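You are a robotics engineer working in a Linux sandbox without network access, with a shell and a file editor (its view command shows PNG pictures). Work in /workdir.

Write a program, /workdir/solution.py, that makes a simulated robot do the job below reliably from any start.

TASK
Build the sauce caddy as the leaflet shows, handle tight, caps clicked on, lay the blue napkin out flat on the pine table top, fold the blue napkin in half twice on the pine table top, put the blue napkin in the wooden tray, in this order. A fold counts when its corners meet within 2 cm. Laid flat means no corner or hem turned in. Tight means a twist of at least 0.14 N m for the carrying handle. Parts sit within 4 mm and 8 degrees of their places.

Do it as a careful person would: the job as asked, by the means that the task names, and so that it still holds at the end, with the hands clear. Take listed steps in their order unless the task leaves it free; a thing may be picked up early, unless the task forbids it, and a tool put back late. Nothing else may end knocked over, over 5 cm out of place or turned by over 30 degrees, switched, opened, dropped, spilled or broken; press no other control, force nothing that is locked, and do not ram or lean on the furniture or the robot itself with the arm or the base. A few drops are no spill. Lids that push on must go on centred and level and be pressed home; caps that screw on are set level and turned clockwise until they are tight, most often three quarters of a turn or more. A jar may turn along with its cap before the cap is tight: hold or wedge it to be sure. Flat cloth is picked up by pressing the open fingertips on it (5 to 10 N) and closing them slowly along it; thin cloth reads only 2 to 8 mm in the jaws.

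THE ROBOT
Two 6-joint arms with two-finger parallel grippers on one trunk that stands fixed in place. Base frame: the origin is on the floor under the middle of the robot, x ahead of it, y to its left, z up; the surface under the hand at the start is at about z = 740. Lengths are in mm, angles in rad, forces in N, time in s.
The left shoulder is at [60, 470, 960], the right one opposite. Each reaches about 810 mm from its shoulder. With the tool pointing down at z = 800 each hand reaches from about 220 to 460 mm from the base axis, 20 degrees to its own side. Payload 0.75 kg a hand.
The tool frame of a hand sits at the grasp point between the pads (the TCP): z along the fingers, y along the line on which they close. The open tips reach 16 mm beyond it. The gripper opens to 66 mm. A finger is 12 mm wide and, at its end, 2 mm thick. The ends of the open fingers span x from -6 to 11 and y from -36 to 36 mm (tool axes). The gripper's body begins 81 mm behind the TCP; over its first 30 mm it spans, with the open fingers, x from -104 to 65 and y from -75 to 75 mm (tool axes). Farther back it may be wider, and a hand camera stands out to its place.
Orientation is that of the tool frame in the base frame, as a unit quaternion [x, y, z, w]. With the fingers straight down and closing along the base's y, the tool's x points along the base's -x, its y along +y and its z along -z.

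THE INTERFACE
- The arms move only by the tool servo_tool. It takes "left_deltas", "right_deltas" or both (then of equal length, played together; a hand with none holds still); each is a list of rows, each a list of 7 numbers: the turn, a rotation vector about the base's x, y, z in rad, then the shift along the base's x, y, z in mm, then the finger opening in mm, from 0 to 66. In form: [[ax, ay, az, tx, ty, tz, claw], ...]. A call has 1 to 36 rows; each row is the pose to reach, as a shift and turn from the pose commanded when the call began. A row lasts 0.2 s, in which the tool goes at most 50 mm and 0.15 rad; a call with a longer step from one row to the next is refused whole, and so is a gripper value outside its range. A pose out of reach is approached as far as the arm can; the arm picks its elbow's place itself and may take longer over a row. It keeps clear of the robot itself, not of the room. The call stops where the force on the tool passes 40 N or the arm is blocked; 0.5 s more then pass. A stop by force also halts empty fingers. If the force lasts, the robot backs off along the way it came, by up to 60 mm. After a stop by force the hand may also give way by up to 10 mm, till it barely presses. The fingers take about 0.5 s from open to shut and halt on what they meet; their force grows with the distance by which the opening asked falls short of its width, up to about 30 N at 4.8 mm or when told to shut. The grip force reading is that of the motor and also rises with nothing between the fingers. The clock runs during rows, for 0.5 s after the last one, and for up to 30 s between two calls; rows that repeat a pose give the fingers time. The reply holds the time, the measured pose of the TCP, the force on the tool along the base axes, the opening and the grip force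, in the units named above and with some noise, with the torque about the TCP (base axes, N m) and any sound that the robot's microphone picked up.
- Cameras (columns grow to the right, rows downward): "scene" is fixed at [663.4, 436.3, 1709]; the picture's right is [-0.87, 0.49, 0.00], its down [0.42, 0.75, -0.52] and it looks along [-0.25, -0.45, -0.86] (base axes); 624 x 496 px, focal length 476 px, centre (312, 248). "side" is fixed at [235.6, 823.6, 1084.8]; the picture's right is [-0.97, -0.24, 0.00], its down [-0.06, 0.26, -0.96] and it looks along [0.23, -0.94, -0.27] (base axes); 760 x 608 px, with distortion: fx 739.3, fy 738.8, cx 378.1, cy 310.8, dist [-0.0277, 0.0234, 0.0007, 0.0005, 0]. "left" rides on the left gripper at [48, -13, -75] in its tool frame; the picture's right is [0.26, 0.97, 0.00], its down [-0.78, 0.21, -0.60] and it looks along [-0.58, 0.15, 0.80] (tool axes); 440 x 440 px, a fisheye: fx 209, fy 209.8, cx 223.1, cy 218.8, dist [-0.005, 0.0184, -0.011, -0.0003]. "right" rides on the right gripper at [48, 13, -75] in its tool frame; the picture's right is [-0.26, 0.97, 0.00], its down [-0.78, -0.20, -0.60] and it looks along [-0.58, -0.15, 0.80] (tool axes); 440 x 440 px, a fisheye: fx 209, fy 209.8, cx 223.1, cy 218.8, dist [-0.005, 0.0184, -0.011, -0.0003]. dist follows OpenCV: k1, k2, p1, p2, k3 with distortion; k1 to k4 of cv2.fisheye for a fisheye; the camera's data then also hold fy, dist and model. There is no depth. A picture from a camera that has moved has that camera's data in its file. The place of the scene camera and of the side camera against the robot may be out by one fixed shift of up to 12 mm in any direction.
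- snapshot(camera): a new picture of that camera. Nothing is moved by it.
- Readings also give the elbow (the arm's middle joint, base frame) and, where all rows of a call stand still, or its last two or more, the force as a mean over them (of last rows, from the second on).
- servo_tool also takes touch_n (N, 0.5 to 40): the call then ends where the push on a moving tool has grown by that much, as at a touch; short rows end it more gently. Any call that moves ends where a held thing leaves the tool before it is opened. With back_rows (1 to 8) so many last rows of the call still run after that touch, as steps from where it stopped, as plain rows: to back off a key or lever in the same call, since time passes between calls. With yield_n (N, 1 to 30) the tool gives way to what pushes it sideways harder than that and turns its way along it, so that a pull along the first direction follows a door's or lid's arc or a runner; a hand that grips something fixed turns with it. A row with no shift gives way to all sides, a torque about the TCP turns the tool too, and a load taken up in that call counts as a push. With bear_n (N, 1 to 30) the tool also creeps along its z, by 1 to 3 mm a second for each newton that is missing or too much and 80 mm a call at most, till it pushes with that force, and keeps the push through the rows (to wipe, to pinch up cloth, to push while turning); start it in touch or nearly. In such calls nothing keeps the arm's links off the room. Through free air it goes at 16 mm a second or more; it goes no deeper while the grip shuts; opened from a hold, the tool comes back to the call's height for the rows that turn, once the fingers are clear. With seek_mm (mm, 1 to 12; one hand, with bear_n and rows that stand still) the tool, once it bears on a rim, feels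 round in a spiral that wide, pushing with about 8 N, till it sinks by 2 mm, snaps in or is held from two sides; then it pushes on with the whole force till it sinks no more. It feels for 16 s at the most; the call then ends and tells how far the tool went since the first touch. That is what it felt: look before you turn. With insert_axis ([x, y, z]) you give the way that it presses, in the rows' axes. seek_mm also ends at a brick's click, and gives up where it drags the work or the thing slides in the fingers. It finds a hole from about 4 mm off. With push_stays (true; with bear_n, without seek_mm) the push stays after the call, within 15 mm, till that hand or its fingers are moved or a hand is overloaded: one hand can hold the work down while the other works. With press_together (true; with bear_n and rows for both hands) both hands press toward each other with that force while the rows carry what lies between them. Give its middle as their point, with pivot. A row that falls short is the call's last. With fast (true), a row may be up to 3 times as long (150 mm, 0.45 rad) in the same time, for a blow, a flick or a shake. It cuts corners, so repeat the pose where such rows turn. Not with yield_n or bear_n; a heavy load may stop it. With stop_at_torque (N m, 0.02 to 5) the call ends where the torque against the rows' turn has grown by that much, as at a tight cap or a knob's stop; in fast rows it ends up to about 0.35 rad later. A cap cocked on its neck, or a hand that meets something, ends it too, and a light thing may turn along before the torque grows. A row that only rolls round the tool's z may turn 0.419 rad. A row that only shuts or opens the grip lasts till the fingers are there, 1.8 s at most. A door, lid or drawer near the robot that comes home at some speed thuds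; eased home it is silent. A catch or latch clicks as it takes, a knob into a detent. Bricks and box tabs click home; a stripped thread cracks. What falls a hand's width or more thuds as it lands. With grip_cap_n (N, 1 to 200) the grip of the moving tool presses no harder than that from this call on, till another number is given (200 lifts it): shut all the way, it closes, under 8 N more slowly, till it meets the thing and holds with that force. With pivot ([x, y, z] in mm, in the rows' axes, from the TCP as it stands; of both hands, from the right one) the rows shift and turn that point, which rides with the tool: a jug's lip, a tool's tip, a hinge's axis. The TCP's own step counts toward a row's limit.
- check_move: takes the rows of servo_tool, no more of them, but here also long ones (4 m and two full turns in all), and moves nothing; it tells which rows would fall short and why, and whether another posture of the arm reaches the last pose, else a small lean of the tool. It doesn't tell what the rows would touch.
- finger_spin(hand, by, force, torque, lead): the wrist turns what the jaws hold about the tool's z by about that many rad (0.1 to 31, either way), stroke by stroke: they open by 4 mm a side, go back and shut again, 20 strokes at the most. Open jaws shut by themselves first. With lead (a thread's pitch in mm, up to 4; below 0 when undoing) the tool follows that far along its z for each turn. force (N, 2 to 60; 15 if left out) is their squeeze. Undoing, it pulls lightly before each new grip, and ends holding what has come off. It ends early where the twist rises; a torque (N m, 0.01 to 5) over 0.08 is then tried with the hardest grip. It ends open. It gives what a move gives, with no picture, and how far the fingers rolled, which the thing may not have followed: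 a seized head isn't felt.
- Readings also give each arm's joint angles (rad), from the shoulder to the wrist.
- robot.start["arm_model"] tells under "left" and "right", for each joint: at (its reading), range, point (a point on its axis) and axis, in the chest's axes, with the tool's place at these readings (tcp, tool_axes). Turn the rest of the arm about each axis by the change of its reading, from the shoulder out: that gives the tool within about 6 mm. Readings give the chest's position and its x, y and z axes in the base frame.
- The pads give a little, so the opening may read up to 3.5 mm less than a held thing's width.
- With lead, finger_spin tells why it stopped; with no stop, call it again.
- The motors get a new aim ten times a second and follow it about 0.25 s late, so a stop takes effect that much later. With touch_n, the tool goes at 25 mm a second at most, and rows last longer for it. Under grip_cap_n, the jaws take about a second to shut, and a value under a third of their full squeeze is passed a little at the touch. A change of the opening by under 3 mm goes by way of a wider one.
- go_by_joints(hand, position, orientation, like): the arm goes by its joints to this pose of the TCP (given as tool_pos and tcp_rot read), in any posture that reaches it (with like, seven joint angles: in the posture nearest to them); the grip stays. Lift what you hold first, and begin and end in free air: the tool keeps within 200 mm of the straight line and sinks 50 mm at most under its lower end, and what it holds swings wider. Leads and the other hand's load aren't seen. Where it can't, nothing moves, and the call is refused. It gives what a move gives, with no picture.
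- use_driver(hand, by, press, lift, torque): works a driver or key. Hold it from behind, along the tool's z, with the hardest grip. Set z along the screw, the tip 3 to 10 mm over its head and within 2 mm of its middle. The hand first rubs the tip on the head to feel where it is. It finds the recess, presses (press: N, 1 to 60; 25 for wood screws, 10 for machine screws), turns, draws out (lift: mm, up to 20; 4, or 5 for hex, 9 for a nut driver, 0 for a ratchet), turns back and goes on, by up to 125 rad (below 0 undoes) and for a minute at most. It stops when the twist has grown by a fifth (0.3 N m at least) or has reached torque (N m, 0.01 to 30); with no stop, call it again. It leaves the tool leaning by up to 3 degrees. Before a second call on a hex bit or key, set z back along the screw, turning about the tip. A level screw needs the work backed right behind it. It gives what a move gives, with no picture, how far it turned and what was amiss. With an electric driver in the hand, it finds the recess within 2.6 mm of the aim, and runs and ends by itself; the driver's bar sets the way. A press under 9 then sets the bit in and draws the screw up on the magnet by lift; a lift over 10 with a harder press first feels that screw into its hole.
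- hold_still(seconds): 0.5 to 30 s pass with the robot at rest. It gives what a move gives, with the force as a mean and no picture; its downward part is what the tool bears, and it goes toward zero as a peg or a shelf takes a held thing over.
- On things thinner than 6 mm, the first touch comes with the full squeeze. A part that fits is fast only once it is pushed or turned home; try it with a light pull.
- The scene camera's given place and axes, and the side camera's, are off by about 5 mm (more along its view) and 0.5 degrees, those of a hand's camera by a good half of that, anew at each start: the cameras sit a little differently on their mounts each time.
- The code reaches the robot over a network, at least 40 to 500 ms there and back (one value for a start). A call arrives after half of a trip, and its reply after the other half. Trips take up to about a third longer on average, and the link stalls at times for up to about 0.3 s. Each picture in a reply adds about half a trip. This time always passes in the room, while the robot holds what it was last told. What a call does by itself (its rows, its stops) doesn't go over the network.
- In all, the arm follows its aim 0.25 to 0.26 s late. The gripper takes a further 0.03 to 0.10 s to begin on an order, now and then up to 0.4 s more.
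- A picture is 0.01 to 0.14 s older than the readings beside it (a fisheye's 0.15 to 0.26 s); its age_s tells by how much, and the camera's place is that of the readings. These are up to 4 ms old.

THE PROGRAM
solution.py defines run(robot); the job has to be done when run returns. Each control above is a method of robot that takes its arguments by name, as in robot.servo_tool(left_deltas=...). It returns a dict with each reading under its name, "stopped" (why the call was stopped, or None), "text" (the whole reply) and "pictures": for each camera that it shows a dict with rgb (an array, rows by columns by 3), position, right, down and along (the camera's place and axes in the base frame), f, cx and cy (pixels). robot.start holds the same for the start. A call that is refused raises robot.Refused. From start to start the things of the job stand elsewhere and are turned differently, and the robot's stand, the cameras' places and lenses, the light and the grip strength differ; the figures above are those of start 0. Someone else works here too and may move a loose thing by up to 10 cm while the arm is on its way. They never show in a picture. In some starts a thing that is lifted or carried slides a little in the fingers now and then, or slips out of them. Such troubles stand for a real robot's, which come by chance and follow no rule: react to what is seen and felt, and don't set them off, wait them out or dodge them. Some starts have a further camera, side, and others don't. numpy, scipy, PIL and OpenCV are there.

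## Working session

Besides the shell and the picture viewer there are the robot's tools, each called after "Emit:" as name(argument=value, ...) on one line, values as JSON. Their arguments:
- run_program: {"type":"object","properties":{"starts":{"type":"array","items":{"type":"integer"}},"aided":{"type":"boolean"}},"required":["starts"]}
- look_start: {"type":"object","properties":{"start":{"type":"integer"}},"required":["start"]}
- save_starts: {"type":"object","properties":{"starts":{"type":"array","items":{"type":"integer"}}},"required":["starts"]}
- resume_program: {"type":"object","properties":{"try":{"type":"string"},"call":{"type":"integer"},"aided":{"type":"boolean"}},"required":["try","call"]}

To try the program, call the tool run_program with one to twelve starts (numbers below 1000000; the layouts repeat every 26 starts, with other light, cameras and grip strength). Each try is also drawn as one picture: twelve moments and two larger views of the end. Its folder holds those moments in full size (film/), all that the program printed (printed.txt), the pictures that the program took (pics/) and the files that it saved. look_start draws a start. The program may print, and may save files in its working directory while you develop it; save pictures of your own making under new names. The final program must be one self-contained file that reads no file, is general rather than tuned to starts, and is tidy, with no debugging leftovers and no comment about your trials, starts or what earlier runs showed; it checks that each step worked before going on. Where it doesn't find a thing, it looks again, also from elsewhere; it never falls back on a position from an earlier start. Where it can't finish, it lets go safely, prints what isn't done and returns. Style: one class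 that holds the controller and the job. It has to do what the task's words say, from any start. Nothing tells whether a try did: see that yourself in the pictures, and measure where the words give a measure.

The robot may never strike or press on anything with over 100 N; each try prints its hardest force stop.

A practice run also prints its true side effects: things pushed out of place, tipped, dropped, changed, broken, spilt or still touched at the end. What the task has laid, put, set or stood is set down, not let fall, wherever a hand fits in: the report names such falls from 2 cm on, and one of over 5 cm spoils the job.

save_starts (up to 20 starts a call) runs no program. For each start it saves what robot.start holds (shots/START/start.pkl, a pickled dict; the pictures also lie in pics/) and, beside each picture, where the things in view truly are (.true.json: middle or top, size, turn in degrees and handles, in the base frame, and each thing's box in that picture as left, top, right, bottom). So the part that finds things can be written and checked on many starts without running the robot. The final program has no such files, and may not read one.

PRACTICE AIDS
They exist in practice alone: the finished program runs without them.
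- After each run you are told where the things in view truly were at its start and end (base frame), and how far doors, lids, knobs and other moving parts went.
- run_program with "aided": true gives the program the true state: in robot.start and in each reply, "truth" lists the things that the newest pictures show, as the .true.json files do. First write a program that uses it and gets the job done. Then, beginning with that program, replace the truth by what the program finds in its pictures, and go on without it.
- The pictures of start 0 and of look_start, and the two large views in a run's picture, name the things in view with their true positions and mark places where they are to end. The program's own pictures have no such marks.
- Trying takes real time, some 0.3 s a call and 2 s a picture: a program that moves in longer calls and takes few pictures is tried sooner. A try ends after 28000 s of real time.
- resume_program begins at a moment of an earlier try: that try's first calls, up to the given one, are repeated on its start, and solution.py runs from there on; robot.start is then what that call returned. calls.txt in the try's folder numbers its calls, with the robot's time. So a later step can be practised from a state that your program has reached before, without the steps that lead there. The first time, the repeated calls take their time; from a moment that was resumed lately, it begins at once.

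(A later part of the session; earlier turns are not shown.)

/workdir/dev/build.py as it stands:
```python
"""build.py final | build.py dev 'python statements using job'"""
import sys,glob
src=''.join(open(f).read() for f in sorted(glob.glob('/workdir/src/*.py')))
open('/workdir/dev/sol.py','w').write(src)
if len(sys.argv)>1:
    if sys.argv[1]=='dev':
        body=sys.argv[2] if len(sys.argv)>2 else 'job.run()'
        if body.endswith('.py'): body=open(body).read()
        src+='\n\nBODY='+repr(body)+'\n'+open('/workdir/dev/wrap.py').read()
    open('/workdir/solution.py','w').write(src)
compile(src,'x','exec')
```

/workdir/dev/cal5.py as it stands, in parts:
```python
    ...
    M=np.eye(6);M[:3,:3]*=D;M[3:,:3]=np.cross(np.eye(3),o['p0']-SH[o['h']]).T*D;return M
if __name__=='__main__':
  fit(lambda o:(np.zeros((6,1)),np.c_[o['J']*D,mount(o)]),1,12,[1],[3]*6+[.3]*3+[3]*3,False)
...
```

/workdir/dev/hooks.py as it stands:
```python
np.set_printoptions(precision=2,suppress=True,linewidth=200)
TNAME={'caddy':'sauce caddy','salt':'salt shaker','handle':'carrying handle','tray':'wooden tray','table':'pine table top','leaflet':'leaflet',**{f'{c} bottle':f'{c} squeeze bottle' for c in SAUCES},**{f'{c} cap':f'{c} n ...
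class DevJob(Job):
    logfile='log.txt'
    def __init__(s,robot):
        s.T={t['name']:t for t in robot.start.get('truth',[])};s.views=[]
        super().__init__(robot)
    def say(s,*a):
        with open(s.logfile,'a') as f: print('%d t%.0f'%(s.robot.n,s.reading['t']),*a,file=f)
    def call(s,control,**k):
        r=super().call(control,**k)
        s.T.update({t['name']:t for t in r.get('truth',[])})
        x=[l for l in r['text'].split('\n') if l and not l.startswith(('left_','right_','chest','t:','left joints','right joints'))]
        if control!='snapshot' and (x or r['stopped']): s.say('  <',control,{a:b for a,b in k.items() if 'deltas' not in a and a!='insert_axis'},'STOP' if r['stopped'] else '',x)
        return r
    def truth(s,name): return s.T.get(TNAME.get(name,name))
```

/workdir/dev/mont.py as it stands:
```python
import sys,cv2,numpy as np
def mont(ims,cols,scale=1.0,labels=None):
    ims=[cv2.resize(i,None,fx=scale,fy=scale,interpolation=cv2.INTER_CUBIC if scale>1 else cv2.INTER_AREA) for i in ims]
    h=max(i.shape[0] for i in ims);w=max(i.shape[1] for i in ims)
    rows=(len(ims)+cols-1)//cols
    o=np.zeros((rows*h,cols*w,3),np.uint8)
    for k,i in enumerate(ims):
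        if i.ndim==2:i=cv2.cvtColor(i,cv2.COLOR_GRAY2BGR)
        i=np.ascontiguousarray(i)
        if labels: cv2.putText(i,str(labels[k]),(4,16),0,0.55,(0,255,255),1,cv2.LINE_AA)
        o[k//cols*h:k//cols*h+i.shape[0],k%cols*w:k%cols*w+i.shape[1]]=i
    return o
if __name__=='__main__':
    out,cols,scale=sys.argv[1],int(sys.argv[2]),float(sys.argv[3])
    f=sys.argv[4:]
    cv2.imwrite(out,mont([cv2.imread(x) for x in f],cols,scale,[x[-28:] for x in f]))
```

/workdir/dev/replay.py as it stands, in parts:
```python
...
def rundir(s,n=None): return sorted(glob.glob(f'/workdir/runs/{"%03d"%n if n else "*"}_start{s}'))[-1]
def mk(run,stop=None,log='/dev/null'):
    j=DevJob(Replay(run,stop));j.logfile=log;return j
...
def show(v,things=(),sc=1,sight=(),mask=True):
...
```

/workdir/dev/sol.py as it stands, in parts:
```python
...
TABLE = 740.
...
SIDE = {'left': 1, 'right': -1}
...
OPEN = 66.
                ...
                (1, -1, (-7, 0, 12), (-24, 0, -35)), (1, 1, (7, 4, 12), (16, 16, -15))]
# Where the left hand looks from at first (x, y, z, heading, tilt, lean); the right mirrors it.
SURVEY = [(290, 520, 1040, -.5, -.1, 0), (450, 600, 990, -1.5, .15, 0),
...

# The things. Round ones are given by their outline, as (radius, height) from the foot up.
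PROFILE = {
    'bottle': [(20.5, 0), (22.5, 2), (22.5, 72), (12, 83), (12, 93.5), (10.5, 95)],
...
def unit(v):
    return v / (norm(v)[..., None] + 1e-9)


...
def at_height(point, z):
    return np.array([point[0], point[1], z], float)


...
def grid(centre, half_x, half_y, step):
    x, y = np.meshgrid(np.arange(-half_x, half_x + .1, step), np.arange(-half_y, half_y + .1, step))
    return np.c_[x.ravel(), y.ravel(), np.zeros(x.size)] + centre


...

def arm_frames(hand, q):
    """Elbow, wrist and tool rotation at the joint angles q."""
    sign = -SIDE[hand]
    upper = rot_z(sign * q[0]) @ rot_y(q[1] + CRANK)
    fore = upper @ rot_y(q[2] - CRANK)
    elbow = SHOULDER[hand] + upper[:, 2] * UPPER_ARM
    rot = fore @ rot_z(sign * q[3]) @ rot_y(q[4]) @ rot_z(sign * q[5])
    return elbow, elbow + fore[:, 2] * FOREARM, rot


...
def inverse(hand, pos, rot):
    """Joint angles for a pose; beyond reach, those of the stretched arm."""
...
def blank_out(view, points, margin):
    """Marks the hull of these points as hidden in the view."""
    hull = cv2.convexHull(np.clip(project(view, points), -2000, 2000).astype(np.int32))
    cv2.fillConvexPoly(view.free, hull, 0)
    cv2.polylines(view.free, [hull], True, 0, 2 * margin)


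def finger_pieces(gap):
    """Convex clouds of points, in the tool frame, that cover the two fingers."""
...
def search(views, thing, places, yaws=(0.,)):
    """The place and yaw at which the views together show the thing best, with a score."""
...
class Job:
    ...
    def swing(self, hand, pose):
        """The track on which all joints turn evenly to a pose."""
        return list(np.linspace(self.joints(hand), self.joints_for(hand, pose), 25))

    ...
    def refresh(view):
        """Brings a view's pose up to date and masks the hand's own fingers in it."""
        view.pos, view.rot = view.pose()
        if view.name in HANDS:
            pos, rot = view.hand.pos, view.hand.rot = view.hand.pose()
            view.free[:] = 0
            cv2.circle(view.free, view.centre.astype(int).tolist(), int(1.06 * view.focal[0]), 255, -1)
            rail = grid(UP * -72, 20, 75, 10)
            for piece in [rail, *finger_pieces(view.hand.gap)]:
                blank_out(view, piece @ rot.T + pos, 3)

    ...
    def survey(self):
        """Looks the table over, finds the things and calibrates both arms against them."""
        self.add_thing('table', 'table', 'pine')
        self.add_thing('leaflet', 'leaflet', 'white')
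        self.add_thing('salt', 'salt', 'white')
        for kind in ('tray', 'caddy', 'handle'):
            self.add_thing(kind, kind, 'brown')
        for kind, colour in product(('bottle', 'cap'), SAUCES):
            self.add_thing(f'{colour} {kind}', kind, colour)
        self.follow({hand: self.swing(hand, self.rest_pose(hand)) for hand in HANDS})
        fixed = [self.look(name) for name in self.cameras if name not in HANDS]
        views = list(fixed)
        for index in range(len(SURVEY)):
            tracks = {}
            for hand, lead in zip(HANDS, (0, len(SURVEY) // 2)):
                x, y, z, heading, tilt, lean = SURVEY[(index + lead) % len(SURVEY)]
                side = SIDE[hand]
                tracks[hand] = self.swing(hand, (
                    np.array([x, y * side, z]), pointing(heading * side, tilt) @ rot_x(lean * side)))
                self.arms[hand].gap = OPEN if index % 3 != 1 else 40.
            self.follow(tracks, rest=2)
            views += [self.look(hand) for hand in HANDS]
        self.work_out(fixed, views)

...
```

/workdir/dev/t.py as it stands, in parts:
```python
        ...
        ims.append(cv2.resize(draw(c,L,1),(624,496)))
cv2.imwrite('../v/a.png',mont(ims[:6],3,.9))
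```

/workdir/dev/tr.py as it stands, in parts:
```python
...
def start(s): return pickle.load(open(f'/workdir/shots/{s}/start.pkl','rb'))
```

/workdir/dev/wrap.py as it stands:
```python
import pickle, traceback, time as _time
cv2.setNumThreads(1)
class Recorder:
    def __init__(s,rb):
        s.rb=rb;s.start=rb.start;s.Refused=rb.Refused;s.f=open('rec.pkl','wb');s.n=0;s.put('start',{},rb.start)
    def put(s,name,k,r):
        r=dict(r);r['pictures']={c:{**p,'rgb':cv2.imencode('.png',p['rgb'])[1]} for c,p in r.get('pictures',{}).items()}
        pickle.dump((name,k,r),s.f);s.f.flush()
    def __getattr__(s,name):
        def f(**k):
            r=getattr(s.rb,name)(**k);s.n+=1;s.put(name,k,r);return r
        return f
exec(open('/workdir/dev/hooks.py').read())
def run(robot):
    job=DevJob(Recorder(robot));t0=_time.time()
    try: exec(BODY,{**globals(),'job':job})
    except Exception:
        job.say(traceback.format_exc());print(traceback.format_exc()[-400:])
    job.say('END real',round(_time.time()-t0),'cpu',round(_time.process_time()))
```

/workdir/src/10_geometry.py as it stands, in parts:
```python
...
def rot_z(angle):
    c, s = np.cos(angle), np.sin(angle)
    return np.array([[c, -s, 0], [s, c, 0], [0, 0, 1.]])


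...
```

Emit:
run_program(starts=[1,2,3,5,6,9,13,15,18,20], aided=true)

```text
start 1: the program ran to its end; ended at 49 s after 27 calls; force stops 0; side effects: none; picture: runs/009_start1/film.png
truly, at the start (base frame, mm): sauce caddy middle [386.0, 11.0, 760.0], turned -73.0 degrees; red squeeze bottle middle [558.0, -99.0, 787.0], turned 172.0 degrees; yellow squeeze bottle middle [595.0, 194.0, 787.0], turned -64.0 degrees; green squeeze bottle middle [623.0, -55.0, 787.0], turned -3.0 degrees; salt shaker middle [706.0, -372.0, 778.0], turned 85.0 degrees; carrying handle middle [342.0, -283.0, 811.0], turned -174.0 degrees; red nozzle cap middle [577.0, 118.0, 756.0], turned -17.0 degrees; yellow nozzle cap middle [445.0, 231.0, 756.0], turned 87.0 degrees; green nozzle cap middle [301.0, -149.0, 756.0], turned 174.0 degrees; blue napkin middle [463.0, -177.0, 760.0], its own corners [[438.0, -135.0, 741.0], [445.0, -256.0, 741.0], [529.0, -243.0, 742.0], [494.0, -64.0, 743.0]], 27% lying open; pine table top top [590.0, -200.0, 740.0], turned 90.0 degrees; tray top [406.0, -464.0, 745.0], turned -87.0 degrees; wooden tray middle [406.0, -464.0, 751.0], turned -87.0 degrees
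truly, at the end (base frame, mm): sauce caddy middle [386.0, 11.0, 760.0], turned -73.0 degrees; red squeeze bottle middle [558.0, -99.0, 787.0], turned 172.0 degrees; yellow squeeze bottle middle [595.0, 194.0, 787.0], turned -64.0 degrees; green squeeze bottle middle [623.0, -55.0, 787.0], turned -3.0 degrees; salt shaker middle [706.0, -372.0, 778.0], turned 85.0 degrees; carrying handle middle [342.0, -283.0, 811.0], turned -174.0 degrees; red nozzle cap middle [577.0, 118.0, 756.0], turned -17.0 degrees; yellow nozzle cap middle [445.0, 231.0, 756.0], turned 87.0 degrees; green nozzle cap middle [301.0, -149.0, 756.0], turned 174.0 degrees; blue napkin middle [463.0, -177.0, 760.0], its own corners [[438.0, -135.0, 741.0], [445.0, -256.0, 741.0], [529.0, -243.0, 742.0], [494.0, -64.0, 743.0]], 27% lying open; pine table top top [590.0, -200.0, 740.0], turned 90.0 degrees; tray top [406.0, -464.0, 745.0], turned -87.0 degrees; wooden tray middle [406.0, -464.0, 751.0], turned -87.0 degrees

start 2: the program ran to its end; ended at 44 s after 27 calls; force stops 0; side effects: none; picture: runs/009_start2/film.png
truly, at the start (base frame, mm): sauce caddy middle [417.0, 157.0, 760.0], turned -75.0 degrees; red squeeze bottle middle [571.0, 2.0, 787.0], turned 68.0 degrees; yellow squeeze bottle middle [408.0, 345.0, 787.0], turned 76.0 degrees; green squeeze bottle middle [280.0, 23.0, 787.0], turned -103.0 degrees; salt shaker middle [531.0, -321.0, 778.0], turned 20.0 degrees; carrying handle middle [475.0, 19.0, 811.0], turned -177.0 degrees; red nozzle cap middle [266.0, 206.0, 756.0], turned 91.0 degrees; yellow nozzle cap middle [491.0, 374.0, 756.0], turned -178.0 degrees; green nozzle cap middle [579.0, 181.0, 756.0], turned 177.0 degrees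; blue napkin middle [418.0, -34.0, 762.0], its own corners [[391.0, -5.0, 741.0], [390.0, -109.0, 742.0], [446.0, -30.0, 777.0], [385.0, 53.0, 741.0]], 20% lying open; pine table top top [540.0, -100.0, 740.0], turned 90.0 degrees; tray top [471.0, -493.0, 745.0], turned 88.0 degrees; leaflet middle [746.0, -103.0, 873.0], turned -88.0 degrees; wooden tray middle [471.0, -493.0, 751.0], turned 88.0 degrees
truly, at the end (base frame, mm): sauce caddy middle [417.0, 157.0, 760.0], turned -75.0 degrees; red squeeze bottle middle [571.0, 2.0, 787.0], turned 68.0 degrees; yellow squeeze bottle middle [408.0, 345.0, 787.0], turned 76.0 degrees; green squeeze bottle middle [280.0, 23.0, 787.0], turned -103.0 degrees; salt shaker middle [531.0, -321.0, 778.0], turned 20.0 degrees; carrying handle middle [475.0, 19.0, 811.0], turned -177.0 degrees; red nozzle cap middle [266.0, 206.0, 756.0], turned 91.0 degrees; yellow nozzle cap middle [491.0, 374.0, 756.0], turned -178.0 degrees; green nozzle cap middle [579.0, 181.0, 756.0], turned 177.0 degrees; blue napkin middle [418.0, -34.0, 762.0], its own corners [[391.0, -5.0, 741.0], [390.0, -109.0, 742.0], [446.0, -30.0, 777.0], [385.0, 53.0, 741.0]], 20% lying open; pine table top top [540.0, -100.0, 740.0], turned 90.0 degrees; tray top [471.0, -493.0, 745.0], turned 88.0 degrees; wooden tray middle [471.0, -493.0, 751.0], turned 88.0 degrees

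start 3: the program ran to its end; ended at 36 s after 27 calls; force stops 0; side effects: none; picture: runs/009_start3/film.png
truly, at the start (base frame, mm): sauce caddy middle [422.0, 313.0, 760.0], turned 151.0 degrees; red squeeze bottle middle [557.0, -1.0, 787.0], turned 1.0 degrees; yellow squeeze bottle middle [569.0, 372.0, 787.0], turned 51.0 degrees; green squeeze bottle middle [494.0, 92.0, 787.0], turned -132.0 degrees; salt shaker middle [708.0, -366.0, 778.0], turned -156.0 degrees; carrying handle middle [529.0, -193.0, 811.0], turned -126.0 degrees; red nozzle cap middle [380.0, 93.0, 756.0], turned 81.0 degrees; yellow nozzle cap middle [623.0, -78.0, 756.0], turned -27.0 degrees; green nozzle cap middle [415.0, 39.0, 756.0], turned 168.0 degrees; blue napkin middle [456.0, -154.0, 760.0], its own corners [[439.0, -113.0, 741.0], [407.0, -227.0, 743.0], [497.0, -74.0, 770.0], [514.0, -61.0, 741.0]], 21% lying open; pine table top top [590.0, -100.0, 740.0], turned 90.0 degrees; tray top [409.0, -366.0, 745.0], turned -95.0 degrees; wooden tray middle [409.0, -366.0, 751.0], turned -95.0 degrees
truly, at the end (base frame, mm): sauce caddy middle [422.0, 313.0, 760.0], turned 151.0 degrees; red squeeze bottle middle [557.0, -1.0, 787.0], turned 1.0 degrees; yellow squeeze bottle middle [569.0, 372.0, 787.0], turned 51.0 degrees; green squeeze bottle middle [494.0, 92.0, 787.0], turned -132.0 degrees; salt shaker middle [708.0, -366.0, 778.0], turned -156.0 degrees; carrying handle middle [529.0, -193.0, 811.0], turned -126.0 degrees; red nozzle cap middle [380.0, 93.0, 756.0], turned 81.0 degrees; yellow nozzle cap middle [623.0, -78.0, 756.0], turned -27.0 degrees; green nozzle cap middle [415.0, 39.0, 756.0], turned 168.0 degrees; blue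 napkin middle [456.0, -154.0, 760.0], its own corners [[439.0, -113.0, 741.0], [407.0, -227.0, 743.0], [497.0, -74.0, 770.0], [514.0, -61.0, 741.0]], 21% lying open; pine table top top [590.0, -100.0, 740.0], turned 90.0 degrees; tray top [409.0, -366.0, 745.0], turned -95.0 degrees; wooden tray middle [409.0, -366.0, 751.0], turned -95.0 degrees

start 5: the program ran to its end; ended at 40 s after 27 calls; force stops 0; side effects: none; picture: runs/009_start5/film.png
truly, at the start (base frame, mm): sauce caddy middle [414.0, 178.0, 760.0], turned 87.0 degrees; red squeeze bottle middle [284.0, 174.0, 787.0], turned 86.0 degrees; yellow squeeze bottle middle [620.0, 332.0, 787.0], turned 36.0 degrees; green squeeze bottle middle [420.0, 355.0, 787.0], turned -117.0 degrees; salt shaker middle [559.0, -157.0, 778.0], turned -142.0 degrees; carrying handle middle [511.0, -81.0, 811.0], turned -44.0 degrees; red nozzle cap middle [563.0, 141.0, 756.0], turned -122.0 degrees; yellow nozzle cap middle [553.0, 259.0, 756.0], turned 80.0 degrees; green nozzle cap middle [492.0, 336.0, 756.0], turned 131.0 degrees; blue napkin middle [454.0, -26.0, 763.0], its own corners [[427.0, -1.0, 748.0], [432.0, -114.0, 742.0], [406.0, -41.0, 791.0], [463.0, 78.0, 741.0]], 20% lying open; pine table top top [540.0, -50.0, 740.0], turned 90.0 degrees; tray top [548.0, -399.0, 745.0], turned 69.0 degrees; leaflet middle [736.0, 10.0, 873.0], turned -88.0 degrees
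truly, at the end (base frame, mm): sauce caddy middle [414.0, 178.0, 760.0], turned 87.0 degrees; red squeeze bottle middle [284.0, 174.0, 787.0], turned 86.0 degrees; yellow squeeze bottle middle [620.0, 332.0, 787.0], turned 36.0 degrees; green squeeze bottle middle [420.0, 355.0, 787.0], turned -117.0 degrees; salt shaker middle [559.0, -157.0, 778.0], turned -142.0 degrees; carrying handle middle [511.0, -81.0, 811.0], turned -44.0 degrees; red nozzle cap middle [563.0, 141.0, 756.0], turned -122.0 degrees; yellow nozzle cap middle [553.0, 259.0, 756.0], turned 80.0 degrees; green nozzle cap middle [492.0, 336.0, 756.0], turned 131.0 degrees; blue napkin middle [454.0, -26.0, 763.0], its own corners [[427.0, -1.0, 748.0], [432.0, -114.0, 742.0], [406.0, -41.0, 791.0], [463.0, 78.0, 741.0]], 20% lying open; pine table top top [540.0, -50.0, 740.0], turned 90.0 degrees; tray top [548.0, -399.0, 745.0], turned 69.0 degrees; wooden tray middle [548.0, -399.0, 751.0], turned 69.0 degrees

start 6: the program ran to its end; ended at 44 s after 27 calls; force stops 0; side effects: none; picture: runs/009_start6/film.png
truly, at the start (base frame, mm): sauce caddy middle [332.0, 147.0, 760.0], turned 0.0 degrees; red squeeze bottle middle [508.0, 284.0, 787.0], turned 77.0 degrees; yellow squeeze bottle middle [372.0, 290.0, 787.0], turned 173.0 degrees; green squeeze bottle middle [746.0, 416.0, 787.0], turned 117.0 degrees; salt shaker middle [458.0, -160.0, 778.0], turned 164.0 degrees; carrying handle middle [676.0, -158.0, 811.0], turned -141.0 degrees; red nozzle cap middle [356.0, 431.0, 756.0], turned 18.0 degrees; yellow nozzle cap middle [642.0, 122.0, 756.0], turned -143.0 degrees; green nozzle cap middle [588.0, -18.0, 756.0], turned 115.0 degrees; blue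 napkin middle [461.0, 52.0, 760.0], its own corners [[459.0, 68.0, 741.0], [435.0, -57.0, 743.0], [431.0, 90.0, 774.0], [502.0, 148.0, 741.0]], 23% lying open; pine table top top [590.0, 0.0, 740.0], turned 90.0 degrees; tray top [535.0, -458.0, 745.0], turned 94.0 degrees
truly, at the end (base frame, mm): sauce caddy middle [332.0, 147.0, 760.0], turned 0.0 degrees; red squeeze bottle middle [508.0, 284.0, 787.0], turned 77.0 degrees; yellow squeeze bottle middle [372.0, 290.0, 787.0], turned 173.0 degrees; green squeeze bottle middle [746.0, 416.0, 787.0], turned 117.0 degrees; salt shaker middle [458.0, -160.0, 778.0], turned 164.0 degrees; carrying handle middle [676.0, -158.0, 811.0], turned -141.0 degrees; red nozzle cap middle [356.0, 431.0, 756.0], turned 18.0 degrees; yellow nozzle cap middle [642.0, 122.0, 756.0], turned -143.0 degrees; green nozzle cap middle [588.0, -18.0, 756.0], turned 115.0 degrees; blue napkin middle [461.0, 52.0, 760.0], its own corners [[459.0, 68.0, 741.0], [435.0, -57.0, 743.0], [431.0, 90.0, 774.0], [502.0, 148.0, 741.0]], 23% lying open; pine table top top [590.0, 0.0, 740.0], turned 90.0 degrees; tray top [535.0, -458.0, 745.0], turned 94.0 degrees; wooden tray middle [535.0, -458.0, 751.0], turned 94.0 degrees

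start 9: the program ran to its end; ended at 41 s after 27 calls; force stops 0; side effects: none; picture: runs/009_start9/film.png
truly, at the start (base frame, mm): sauce caddy middle [368.0, 109.0, 760.0], turned 120.0 degrees; red squeeze bottle middle [550.0, 12.0, 787.0], turned -71.0 degrees; yellow squeeze bottle middle [578.0, 387.0, 787.0], turned 155.0 degrees; green squeeze bottle middle [670.0, 313.0, 787.0], turned 102.0 degrees; salt shaker middle [495.0, -235.0, 778.0], turned -53.0 degrees; carrying handle middle [596.0, -281.0, 811.0], turned -98.0 degrees; red nozzle cap middle [510.0, 249.0, 756.0], turned 17.0 degrees; yellow nozzle cap middle [531.0, 135.0, 756.0], turned -147.0 degrees; green nozzle cap middle [383.0, 301.0, 756.0], turned 137.0 degrees; blue napkin middle [476.0, -123.0, 762.0], its own corners [[441.0, -105.0, 741.0], [472.0, -211.0, 742.0], [426.0, -122.0, 771.0], [462.0, -30.0, 741.0]], 20% lying open; pine table top top [590.0, -100.0, 740.0], turned 90.0 degrees; tray top [450.0, -498.0, 745.0], turned -87.0 degrees
truly, at the end (base frame, mm): sauce caddy middle [368.0, 109.0, 760.0], turned 120.0 degrees; red squeeze bottle middle [550.0, 12.0, 787.0], turned -71.0 degrees; yellow squeeze bottle middle [578.0, 387.0, 787.0], turned 155.0 degrees; green squeeze bottle middle [670.0, 313.0, 787.0], turned 102.0 degrees; salt shaker middle [495.0, -235.0, 778.0], turned -53.0 degrees; carrying handle middle [596.0, -281.0, 811.0], turned -98.0 degrees; red nozzle cap middle [510.0, 249.0, 756.0], turned 17.0 degrees; yellow nozzle cap middle [531.0, 135.0, 756.0], turned -147.0 degrees; green nozzle cap middle [383.0, 301.0, 756.0], turned 137.0 degrees; blue napkin middle [476.0, -123.0, 762.0], its own corners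 [[441.0, -105.0, 741.0], [472.0, -211.0, 742.0], [426.0, -122.0, 771.0], [462.0, -30.0, 741.0]], 20% lying open; pine table top top [590.0, -100.0, 740.0], turned 90.0 degrees; tray top [450.0, -498.0, 745.0], turned -87.0 degrees; wooden tray middle [450.0, -498.0, 751.0], turned -87.0 degrees

start 13: the program ran to its end; ended at 36 s after 27 calls; force stops 0; side effects: none; picture: runs/009_start13/film.png
truly, at the start (base frame, mm): sauce caddy middle [387.0, 182.0, 760.0], turned -30.0 degrees; red squeeze bottle middle [573.0, -59.0, 787.0], turned 173.0 degrees; yellow squeeze bottle middle [657.0, 457.0, 787.0], turned -124.0 degrees; green squeeze bottle middle [619.0, 74.0, 787.0], turned -65.0 degrees; salt shaker middle [418.0, -170.0, 778.0], turned -167.0 degrees; carrying handle middle [592.0, -425.0, 811.0], turned -85.0 degrees; red nozzle cap middle [562.0, 369.0, 756.0], turned 42.0 degrees; yellow nozzle cap middle [533.0, 41.0, 756.0], turned -20.0 degrees; green nozzle cap middle [528.0, 171.0, 756.0], turned 79.0 degrees; blue napkin middle [449.0, -38.0, 764.0], its own corners [[436.0, -11.0, 747.0], [447.0, -109.0, 741.0], [426.0, 11.0, 788.0], [436.0, 69.0, 741.0]], 18% lying open; pine table top top [590.0, -50.0, 740.0], turned 90.0 degrees; tray top [425.0, -433.0, 745.0], turned -80.0 degrees
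truly, at the end (base frame, mm): sauce caddy middle [387.0, 182.0, 760.0], turned -30.0 degrees; red squeeze bottle middle [573.0, -59.0, 787.0], turned 173.0 degrees; yellow squeeze bottle middle [657.0, 457.0, 787.0], turned -124.0 degrees; green squeeze bottle middle [619.0, 74.0, 787.0], turned -65.0 degrees; salt shaker middle [418.0, -170.0, 778.0], turned -167.0 degrees; carrying handle middle [592.0, -425.0, 811.0], turned -85.0 degrees; red nozzle cap middle [562.0, 369.0, 756.0], turned 42.0 degrees; yellow nozzle cap middle [533.0, 41.0, 756.0], turned -20.0 degrees; green nozzle cap middle [528.0, 171.0, 756.0], turned 79.0 degrees; blue napkin middle [449.0, -38.0, 764.0], its own corners [[436.0, -11.0, 747.0], [447.0, -109.0, 741.0], [426.0, 11.0, 788.0], [436.0, 69.0, 741.0]], 18% lying open; pine table top top [590.0, -50.0, 740.0], turned 90.0 degrees; tray top [425.0, -433.0, 745.0], turned -80.0 degrees; wooden tray middle [425.0, -433.0, 751.0], turned -80.0 degrees

start 15: the program ran to its end; ended at 36 s after 27 calls; force stops 0; side effects: none; picture: runs/009_start15/film.png
truly, at the start (base frame, mm): sauce caddy middle [383.0, 394.0, 760.0], turned 91.0 degrees; red squeeze bottle middle [456.0, 217.0, 787.0], turned 29.0 degrees; yellow squeeze bottle middle [317.0, 252.0, 787.0], turned -55.0 degrees; green squeeze bottle middle [571.0, 471.0, 787.0], turned 123.0 degrees; salt shaker middle [515.0, 31.0, 778.0], turned -176.0 degrees; carrying handle middle [367.0, -52.0, 811.0], turned -44.0 degrees; red nozzle cap middle [565.0, 277.0, 756.0], turned 153.0 degrees; yellow nozzle cap middle [416.0, 509.0, 756.0], turned 88.0 degrees; green nozzle cap middle [588.0, 122.0, 756.0], turned -109.0 degrees; blue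 napkin middle [477.0, 109.0, 762.0], its own corners [[452.0, 130.0, 741.0], [447.0, 17.0, 743.0], [451.0, 89.0, 787.0], [524.0, 218.0, 741.0]], 22% lying open; tray top [405.0, -315.0, 745.0], turned 49.0 degrees; wooden tray middle [405.0, -315.0, 751.0], turned 49.0 degrees; leaflet middle [765.0, 161.0, 873.0], turned -92.0 degrees
truly, at the end (base frame, mm): sauce caddy middle [383.0, 394.0, 760.0], turned 91.0 degrees; red squeeze bottle middle [456.0, 217.0, 787.0], turned 29.0 degrees; yellow squeeze bottle middle [317.0, 252.0, 787.0], turned -55.0 degrees; green squeeze bottle middle [571.0, 471.0, 787.0], turned 123.0 degrees; salt shaker middle [515.0, 31.0, 778.0], turned -176.0 degrees; carrying handle middle [367.0, -52.0, 811.0], turned -44.0 degrees; red nozzle cap middle [565.0, 277.0, 756.0], turned 153.0 degrees; yellow nozzle cap middle [416.0, 509.0, 756.0], turned 88.0 degrees; green nozzle cap middle [588.0, 122.0, 756.0], turned -109.0 degrees; blue napkin middle [477.0, 109.0, 762.0], its own corners [[452.0, 130.0, 741.0], [447.0, 17.0, 743.0], [451.0, 89.0, 787.0], [524.0, 218.0, 741.0]], 22% lying open; tray top [405.0, -315.0, 745.0], turned 49.0 degrees; wooden tray middle [405.0, -315.0, 751.0], turned 49.0 degrees; leaflet middle [765.0, 161.0, 873.0], turned -92.0 degrees

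start 18: the program ran to its end; ended at 40 s after 27 calls; force stops 0; side effects: none; picture: runs/009_start18/film.png
truly, at the start (base frame, mm): sauce caddy middle [338.0, 195.0, 760.0], turned -87.0 degrees; red squeeze bottle middle [340.0, 18.0, 787.0], turned -5.0 degrees; yellow squeeze bottle middle [548.0, 317.0, 787.0], turned -73.0 degrees; green squeeze bottle middle [497.0, 211.0, 787.0], turned -137.0 degrees; salt shaker middle [541.0, -206.0, 778.0], turned 96.0 degrees; carrying handle middle [477.0, -239.0, 811.0], turned -106.0 degrees; red nozzle cap middle [502.0, 35.0, 756.0], turned -5.0 degrees; yellow nozzle cap middle [313.0, -102.0, 756.0], turned -50.0 degrees; green nozzle cap middle [555.0, -134.0, 756.0], turned -28.0 degrees; blue napkin middle [428.0, -140.0, 759.0], its own corners [[389.0, -133.0, 745.0], [400.0, -229.0, 742.0], [396.0, -67.0, 769.0], [410.0, -52.0, 741.0]], 19% lying open; pine table top top [540.0, -150.0, 740.0], turned 90.0 degrees; tray top [613.0, -490.0, 745.0], turned -71.0 degrees; leaflet middle [716.0, -53.0, 873.0], turned -88.0 degrees
truly, at the end (base frame, mm): sauce caddy middle [338.0, 195.0, 760.0], turned -87.0 degrees; red squeeze bottle middle [340.0, 18.0, 787.0], turned -5.0 degrees; yellow squeeze bottle middle [548.0, 317.0, 787.0], turned -73.0 degrees; green squeeze bottle middle [497.0, 211.0, 787.0], turned -137.0 degrees; salt shaker middle [541.0, -206.0, 778.0], turned 96.0 degrees; carrying handle middle [477.0, -239.0, 811.0], turned -106.0 degrees; red nozzle cap middle [502.0, 35.0, 756.0], turned -5.0 degrees; yellow nozzle cap middle [313.0, -102.0, 756.0], turned -50.0 degrees; green nozzle cap middle [555.0, -134.0, 756.0], turned -28.0 degrees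; blue napkin middle [428.0, -140.0, 759.0], its own corners [[389.0, -133.0, 745.0], [400.0, -229.0, 742.0], [396.0, -67.0, 769.0], [410.0, -52.0, 741.0]], 19% lying open; pine table top top [540.0, -150.0, 740.0], turned 90.0 degrees; tray top [613.0, -490.0, 745.0], turned -71.0 degrees; wooden tray middle [613.0, -490.0, 751.0], turned -71.0 degrees

start 20: the program ran to its end; ended at 39 s after 27 calls; force stops 0; side effects: none; picture: runs/009_start20/film.png
truly, at the start (base frame, mm): sauce caddy middle [339.0, 420.0, 760.0], turned -105.0 degrees; red squeeze bottle middle [486.0, 490.0, 787.0], turned -92.0 degrees; yellow squeeze bottle middle [332.0, 267.0, 787.0], turned 39.0 degrees; green squeeze bottle middle [320.0, 561.0, 787.0], turned 34.0 degrees; salt shaker middle [678.0, -213.0, 778.0], turned -81.0 degrees; carrying handle middle [686.0, 12.0, 811.0], turned 149.0 degrees; red nozzle cap middle [548.0, 367.0, 756.0], turned 171.0 degrees; yellow nozzle cap middle [501.0, 174.0, 756.0], turned -64.0 degrees; green nozzle cap middle [583.0, 263.0, 756.0], turned 128.0 degrees; blue napkin middle [383.0, 47.0, 770.0], its own corners [[385.0, 62.0, 741.0], [402.0, -56.0, 750.0], [362.0, 97.0, 783.0], [408.0, 145.0, 741.0]], 15% lying open; pine table top top [540.0, 100.0, 740.0], turned 90.0 degrees; tray top [420.0, -124.0, 745.0], turned -78.0 degrees; wooden tray middle [420.0, -124.0, 751.0], turned -78.0 degrees; leaflet middle [732.0, 272.0, 873.0], turned -90.0 degrees
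truly, at the end (base frame, mm): sauce caddy middle [339.0, 420.0, 760.0], turned -105.0 degrees; red squeeze bottle middle [486.0, 490.0, 787.0], turned -92.0 degrees; yellow squeeze bottle middle [332.0, 267.0, 787.0], turned 39.0 degrees; green squeeze bottle middle [320.0, 561.0, 787.0], turned 34.0 degrees; salt shaker middle [678.0, -213.0, 778.0], turned -81.0 degrees; carrying handle middle [686.0, 12.0, 811.0], turned 149.0 degrees; red nozzle cap middle [548.0, 367.0, 756.0], turned 171.0 degrees; yellow nozzle cap middle [501.0, 174.0, 756.0], turned -64.0 degrees; green nozzle cap middle [583.0, 263.0, 756.0], turned 128.0 degrees; blue napkin middle [383.0, 47.0, 770.0], its own corners [[385.0, 62.0, 741.0], [402.0, -56.0, 750.0], [362.0, 97.0, 783.0], [408.0, 145.0, 741.0]], 15% lying open; pine table top top [540.0, 100.0, 740.0], turned 90.0 degrees; tray top [420.0, -124.0, 745.0], turned -78.0 degrees; wooden tray middle [420.0, -124.0, 751.0], turned -78.0 degrees; leaflet middle [732.0, 272.0, 873.0], turned -90.0 degrees
```

```bash
cd /workdir/dev && cat > s1.py <<'EOF'
from replay import *
def tpos(j,n):
    t=j.truth(n)
    if t is None: return None
    p=np.array((t.get('centre') or t['top'])[:2])
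    if n=='leaflet':p=p+rot_z(np.radians(t['yaw']+90))[:2,0]*-96.5
    return p
def report(j,tag):
    o=[]
    for n,t in j.things.items():
        p=tpos(j,n)
        o.append('%s %.2f '%(''.join(w[:2] for w in n.split()),t.score)+('-' if t.pos is None else '?' if p is None else '%.0f,%.0f'%tuple(t.pos[:2]-p)))
    print(tag,'|'.join(o))
def survey(s,n=None,rep=True):
    j=mk(rundir(s,n));fa=j.find_all;wo=j.work_out
    def f(v): fa(v);rep and report(j,'%d %d'%(s,len(v)))
    def w(fx,v): j.views=v;wo(fx,v)
    j.find_all=f;j.work_out=w;j.survey();return j
if __name__=='__main__':
  for s in map(int,sys.argv[1:]):
    t=time.time();j=survey(s);print(np.degrees(j.arms['left'].error.value[:6]),np.degrees(j.arms['right'].error.value[:6]),round(time.time()-t))
  cv2.imwrite('../v/a.png',mont([show(v,j.things.values()) for v in j.views[-16:]],6,.66))
EOF
python3 s1.py 1 2 3 5 6 9 13 15 18 20
```

```text
1 2 ta 0.41 25,50|le 0.69 -1,-3|sa 0.49 171,602|tr 0.78 9,-14|ca 0.62 2,-4|ha 0.51 54,-442|grbo 0.82 0,-4|yebo 0.81 14,50|rebo 0.70 4,-1|grca 0.53 483,463|yeca 0.50 480,-42|reca 0.71 381,14
1 18 ta 0.37 2,12|le 0.41 -3,-1|sa 0.24 173,599|tr 0.66 8,-0|ca 0.67 4,-8|ha 0.41 2,-4|grbo 0.65 0,-3|yebo 0.50 9,18|rebo 0.49 -4,-12|grca 0.64 0,-6|yeca 0.32 482,-45|reca 0.32 383,11
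[-0.16 -0.04  0.13 -0.42  1.19 -0.22] [-0.26  0.14 -0.12  2.69 -1.46  1.56] 3
2 2 ta 0.56 0,-20|le 0.69 6,-6|sa 0.37 109,334|tr 0.66 4,-9|ca 0.71 10,-30|ha 0.80 10,-35|grbo 0.72 -3,-16|yebo 0.76 -0,0|rebo 0.81 10,-22|grca 0.81 7,-11|yeca 0.82 4,4|reca 0.81 4,-12
2 18 ta 0.41 0,-12|le 0.32 6,-6|sa 0.26 111,337|tr 0.68 1,-16|ca 0.68 0,-10|ha 0.60 0,-2|grbo 0.59 -2,-6|yebo 0.74 6,2|rebo 0.61 8,-10|grca 0.51 4,-6|yeca 0.75 6,-4|reca 0.69 4,-2
[-0.06  0.03  0.12 -0.08 -0.18 -3.05] [ 0.31 -0.04 -0.18 -2.51 -0.42  0.23] 3
3 2 ta 0.58 2,25|le 0.78 -1,24|sa 0.46 2,8|tr 0.81 2,11|ca 0.80 3,7|ha 0.51 -105,384|grbo 0.81 2,16|yebo 0.88 -1,11|rebo 0.79 6,15|grca 0.68 -2,8|yeca 0.62 6,17|reca 0.72 4,11
3 18 ta 0.43 10,10|le 0.42 -2,13|sa 0.33 9,4|tr 0.72 -3,11|ca 0.72 6,10|ha 0.22 -99,384|grbo 0.61 4,8|yebo 0.68 0,2|rebo 0.73 6,6|grca 0.73 3,8|yeca 0.67 5,8|reca 0.72 4,8
[ 0.05 -0.18 -0.18 -0.06 -0.76  0.07] [-0.38  0.05 -0.16 -0.4  -0.66  2.5 ] 4
5 2 ta 0.67 8,-2|le 0.79 4,-11|sa 0.49 76,136|tr 0.62 -2,-18|ca 0.65 11,2|ha 0.66 22,-34|grbo 0.80 4,-8|yebo 0.73 -7,8|rebo 0.81 10,-18|grca 0.81 12,-8|yeca 0.81 10,-10|reca 0.81 8,-10
5 18 ta 0.40 8,5|le 0.34 4,-11|sa 0.32 86,123|tr 0.52 12,-10|ca 0.63 11,7|ha 0.38 10,5|grbo 0.66 4,6|yebo 0.63 2,6|rebo 0.72 4,2|grca 0.72 4,4|yeca 0.70 4,6|reca 0.55 2,4
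[ 1.42 -0.16 -0.16 -5.52 -1.62  0.19] [-1.47  0.07  0.06  2.26  0.57  3.24] 4
6 2 ta 0.46 2,-30|le 0.73 -4,-7|sa 0.38 -10,-9|tr 0.71 -2,-29|ca 0.63 -4,-14|ha 0.66 -360,536|grbo 0.82 5,-18|yebo 0.78 -4,-18|rebo 0.75 0,-16|grca 0.62 -5,-22|yeca 0.66 -2,-18|reca 0.76 0,-21
6 18 ta 0.34 18,0|le 0.51 -5,-5|sa 0.31 -1,-16|tr 0.65 4,-11|ca 0.67 0,-7|ha 0.51 2,-17|grbo 0.55 -2,-8|yebo 0.78 -2,-9|rebo 0.75 -2,-12|grca 0.73 -2,-10|yeca 0.60 1,-10|reca 0.70 -1,-10
[ 1.34 -0.24 -0.06 -3.74  0.09 -1.9 ] [-0.26 -0.    0.07 -0.92  0.93  1.05] 3
9 2 ta 0.59 18,-5|le 0.78 -0,2|sa 0.58 -2,-18|tr 0.76 -0,2|ca 0.80 -6,4|ha 0.76 2,-5|grbo 0.74 0,-6|yebo 0.89 -2,-6|rebo 0.82 2,4|grca 0.85 2,-4|yeca 0.80 6,-2|reca 0.86 4,-2
9 18 ta 0.41 18,10|le 0.39 -0,1|sa 0.38 -6,15|tr 0.69 -4,2|ca 0.69 4,-4|ha 0.33 2,-5|grbo 0.60 2,-4|yebo 0.67 -1,-2|rebo 0.68 2,2|grca 0.75 0,-0|yeca 0.68 6,-1|reca 0.76 4,-1
[ 0.5   0.07  0.07 -1.51 -0.11 -1.72] [-0.69 -0.04  0.21  0.16  0.65  1.45] 3
13 2 ta 0.49 18,20|le 0.75 1,-1|sa 0.30 -|tr 0.86 0,3|ca 0.77 -7,-4|ha 0.68 8,10|grbo 0.73 3,4|yebo 0.82 1,8|rebo 0.84 1,4|grca 0.47 4,12|yeca 0.48 6,8|reca 0.53 14,-412
13 18 ta 0.39 25,-2|le 0.37 0,13|sa 0.33 -|tr 0.74 8,8|ca 0.68 3,6|ha 0.64 9,4|grbo 0.54 4,10|yebo 0.63 6,10|rebo 0.71 6,7|grca 0.64 4,8|yeca 0.71 6,8|reca 0.70 3,8
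[ 0.91  0.11 -0.21 -3.72 -1.53 -4.12] [-0.2  -0.13 -0.57  0.53 -2.3   0.16] 3
15 2 ta 0.49 15,-42|le 0.78 -2,-5|sa 0.48 -6,-11|tr 0.54 -14,-14|ca 0.80 10,-14|ha 0.55 0,-14|grbo 0.85 2,-14|yebo 0.83 -4,-13|rebo 0.83 -4,-16|grca 0.68 4,-12|yeca 0.88 6,-14|reca 0.80 6,-12
15 18 ta 0.34 0,2|le 0.50 -1,-4|sa 0.48 -7,-11|tr 0.66 1,-20|ca 0.69 -0,-9|ha 0.64 2,-6|grbo 0.68 0,-10|yebo 0.80 -2,-8|rebo 0.77 -2,-10|grca 0.58 -2,-12|yeca 0.75 2,-10|reca 0.79 -2,-10
[-0.64 -0.43 -0.03  3.38  1.59 -0.98] [ 1.06  0.03  0.08 -2.7  -0.18  0.23] 3
18 2 ta 0.42 15,30|le 0.69 7,-28|sa 0.47 -3,-17|tr 0.71 6,-33|ca 0.79 -6,-18|ha 0.51 -269,528|grbo 0.86 4,-11|yebo 0.88 0,-12|rebo 0.89 2,-13|grca 0.71 6,-16|yeca 0.48 3,-26|reca 0.81 4,-12
18 18 ta 0.42 15,-8|le 0.46 3,-5|sa 0.29 4,-19|tr 0.62 0,-20|ca 0.75 -3,-10|ha 0.51 1,-4|grbo 0.72 0,-4|yebo 0.76 -1,-6|rebo 0.69 3,-8|grca 0.52 -58,340|yeca 0.61 3,-8|reca 0.70 0,-6
[ 0.25 -0.16 -0.34  1.42 -0.61 -3.91] [-1.14 -0.22  0.12  0.98  1.75 -0.22] 3
20 2 ta 0.46 22,5|le 0.76 11,-7|sa 0.45 38,8|tr 0.64 30,0|ca 0.68 11,-18|ha 0.80 34,5|grbo 0.77 5,-16|yebo 0.78 -1,-16|rebo 0.83 8,-11|grca 0.59 -266,291|yeca 0.46 8,-12|reca 0.79 206,-329
20 18 ta 0.37 8,-10|le 0.48 -4,-14|sa 0.22 38,8|tr 0.57 8,-6|ca 0.68 -2,-8|ha 0.34 27,6|grbo 0.68 0,-6|yebo 0.77 -1,-2|rebo 0.72 -2,-5|grca 0.67 -2,-3|yeca 0.75 2,-2|reca 0.72 -1,-5
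[ 0.91 -0.14  0.08 -3.38  1.06 -1.59] [ 0.17 -0.09 -0.18 -0.43 -0.77  1.18] 3
```

View /workdir/v/a.png

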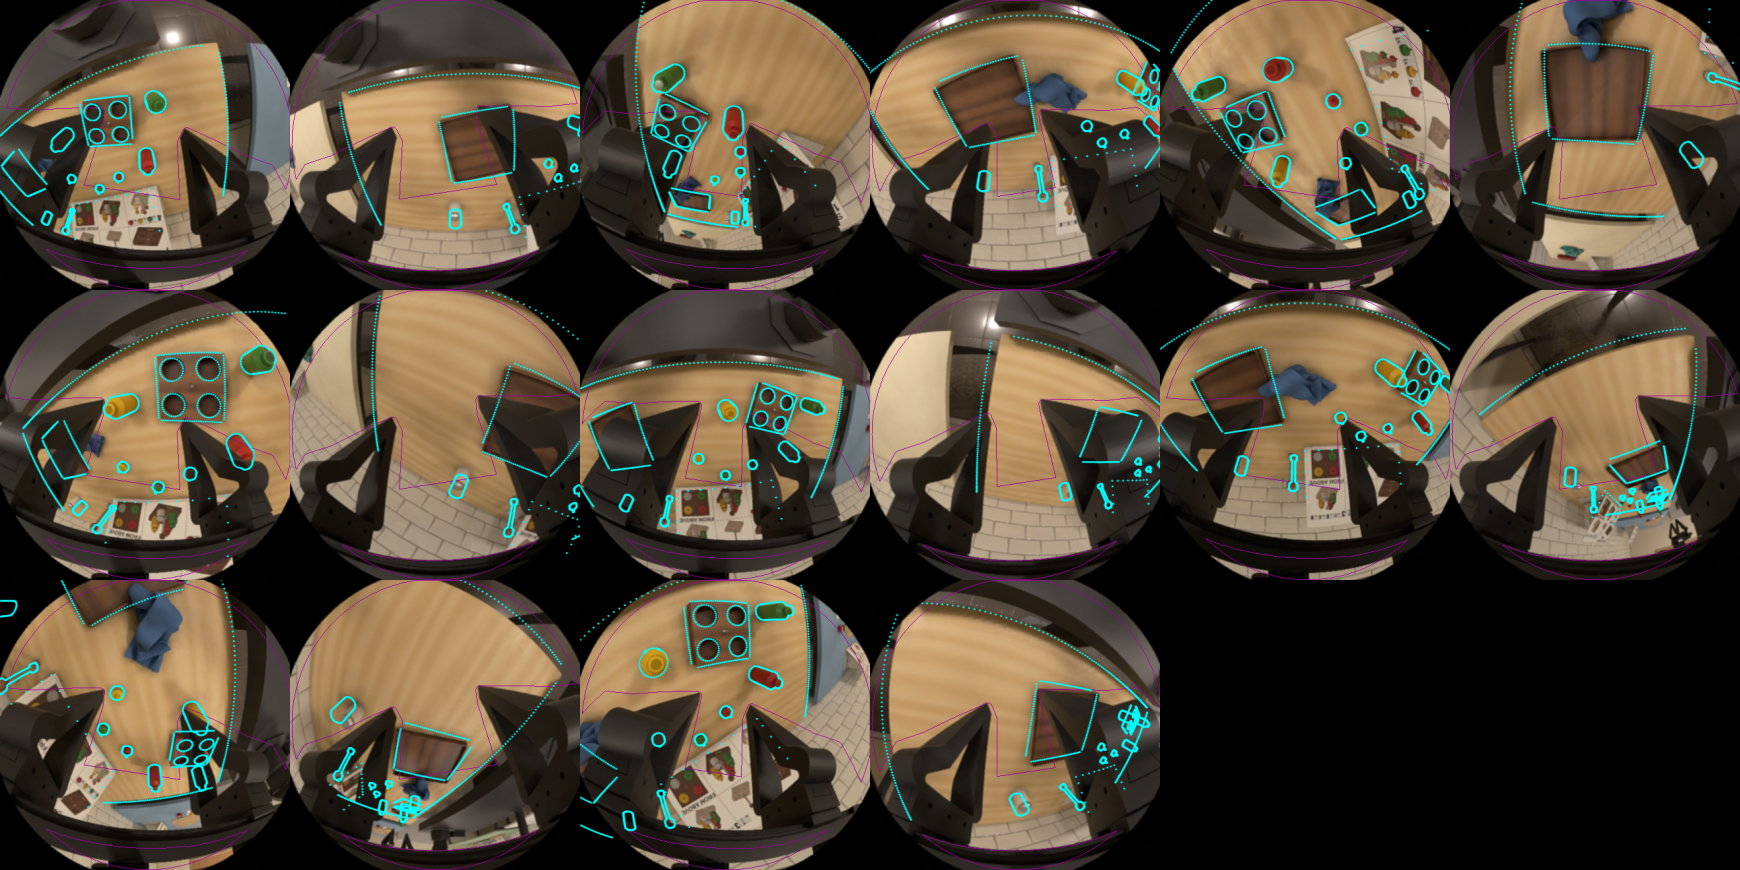

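```bash
cd /workdir && cat > dev/ed.py <<'EOF'
import glob
def rep(a,b,n=1):
    fs=[f for f in glob.glob('/workdir/src/*.py') if a in open(f).read()]
    assert len(fs)==1,(fs,a[:80]);s=open(fs[0]).read();assert n==0 or s.count(a)==n,(s.count(a),a[:80])
    open(fs[0],'w').write(s.replace(a,b))
def span(a,z,b):
    """replace from the start of a up to (not including) z"""
    fs=[f for f in glob.glob('/workdir/src/*.py') if a in open(f).read()]
    assert len(fs)==1,(fs,a[:80]);s=open(fs[0]).read();assert s.count(a)==1,a
    i=s.index(a);k=len(s) if z is None else s.index(z,i+len(a))
    open(fs[0],'w').write(s[:i]+b+s[k:])
def fn(b):
    """replace the function or method of the same name"""
    import re
    m=re.search(r'^( *)def (\w+)\(',b,re.M);ind,name=m.groups();a=f'\n{ind}def {name}('
    fs=[f for f in glob.glob('/workdir/src/*.py') if a in open(f).read()];assert len(fs)==1,(fs,name)
    s=open(fs[0]).read();i=s.index(a)+1
    e=re.search(r'\n\n+(?= {0,%d}\S)|\n*\Z'%len(ind),s[i:])
    open(fs[0],'w').write(s[:i]+b.strip('\n')+s[i+e.start():])
EOF
cd dev && python3 - <<'EOF'
from ed import *
span("# Where the left hand looks","\n# The things.","""# The left hand's first views: its place, the spot it points at, its heading. The right mirrors it.
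SURVEY = [(330, 540, 1090, 430, 440, -.3), (500, 600, 1040, 520, 420, -1.4),
          (580, 330, 1060, 520, 250, -2.2), (390, 380, 980, 400, 240, -.4),
          (320, 230, 1110, 450, 170, -.2), (400, 50, 1050, 500, -20, -.5),
          (410, 100, 990, 450, 190, 1.), (470, 310, 1010, 620, 300, 0.)]
""")
rep("def arm_frames(","""def aimed(direction, heading):
    \"\"\"A tool that points along the direction, with its camera looking toward the heading.\"\"\"
    z = unit(direction)
    y = unit(np.cross(rot_z(heading)[:, 0], z))
    return np.c_[np.cross(y, z), y, z]


def arm_frames(""")
span("                x, y, z, heading, tilt, lean","                self.arms[hand].gap = OPEN if","""                mirror = np.array([1, SIDE[hand], 1, 1, SIDE[hand], SIDE[hand]])
                pos, spot, heading = np.split(mirror * SURVEY[(index + lead) % len(SURVEY)], [3, 5])
                rot = aimed(at_height(spot, TABLE) - pos, heading[0])
                tracks[hand] = self.swing(hand, (pos, rot))
""")
span("            rail = grid(","                blank_out(view, piece","""            view.free[int(view.centre[1] + .65 * view.focal[1]):] = 0
            for piece in finger_pieces(view.hand.gap):
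""")
EOF
python3 build.py dev 'job.work_out=lambda *a:0; job.survey()'; python3 -c "
from sol import *
for x,y,z,a,b,h in SURVEY:
    p=np.array([x,y,z],float);print(inverse('left',p,aimed(np.array([a,b,740])-p,h)).round(2))"
```

```text
[-0.52 -0.36  1.89  0.37  1.51 -0.79]
[-0.5   0.46  1.08  0.51  1.79 -1.82]
[ 0.16  0.9   0.2   0.33  2.16 -1.87]
[-0.03 -0.05  2.    0.57  1.23 -0.58]
[ 0.82 -0.24  1.71 -0.14  1.33  0.65]
[ 0.93  0.4   1.1  -0.12  1.29  0.45]
[ 0.94  0.72  0.75 -0.34  1.85  1.86]
[ 0.46 -0.01  1.83 -0.25  0.85  0.58]
```

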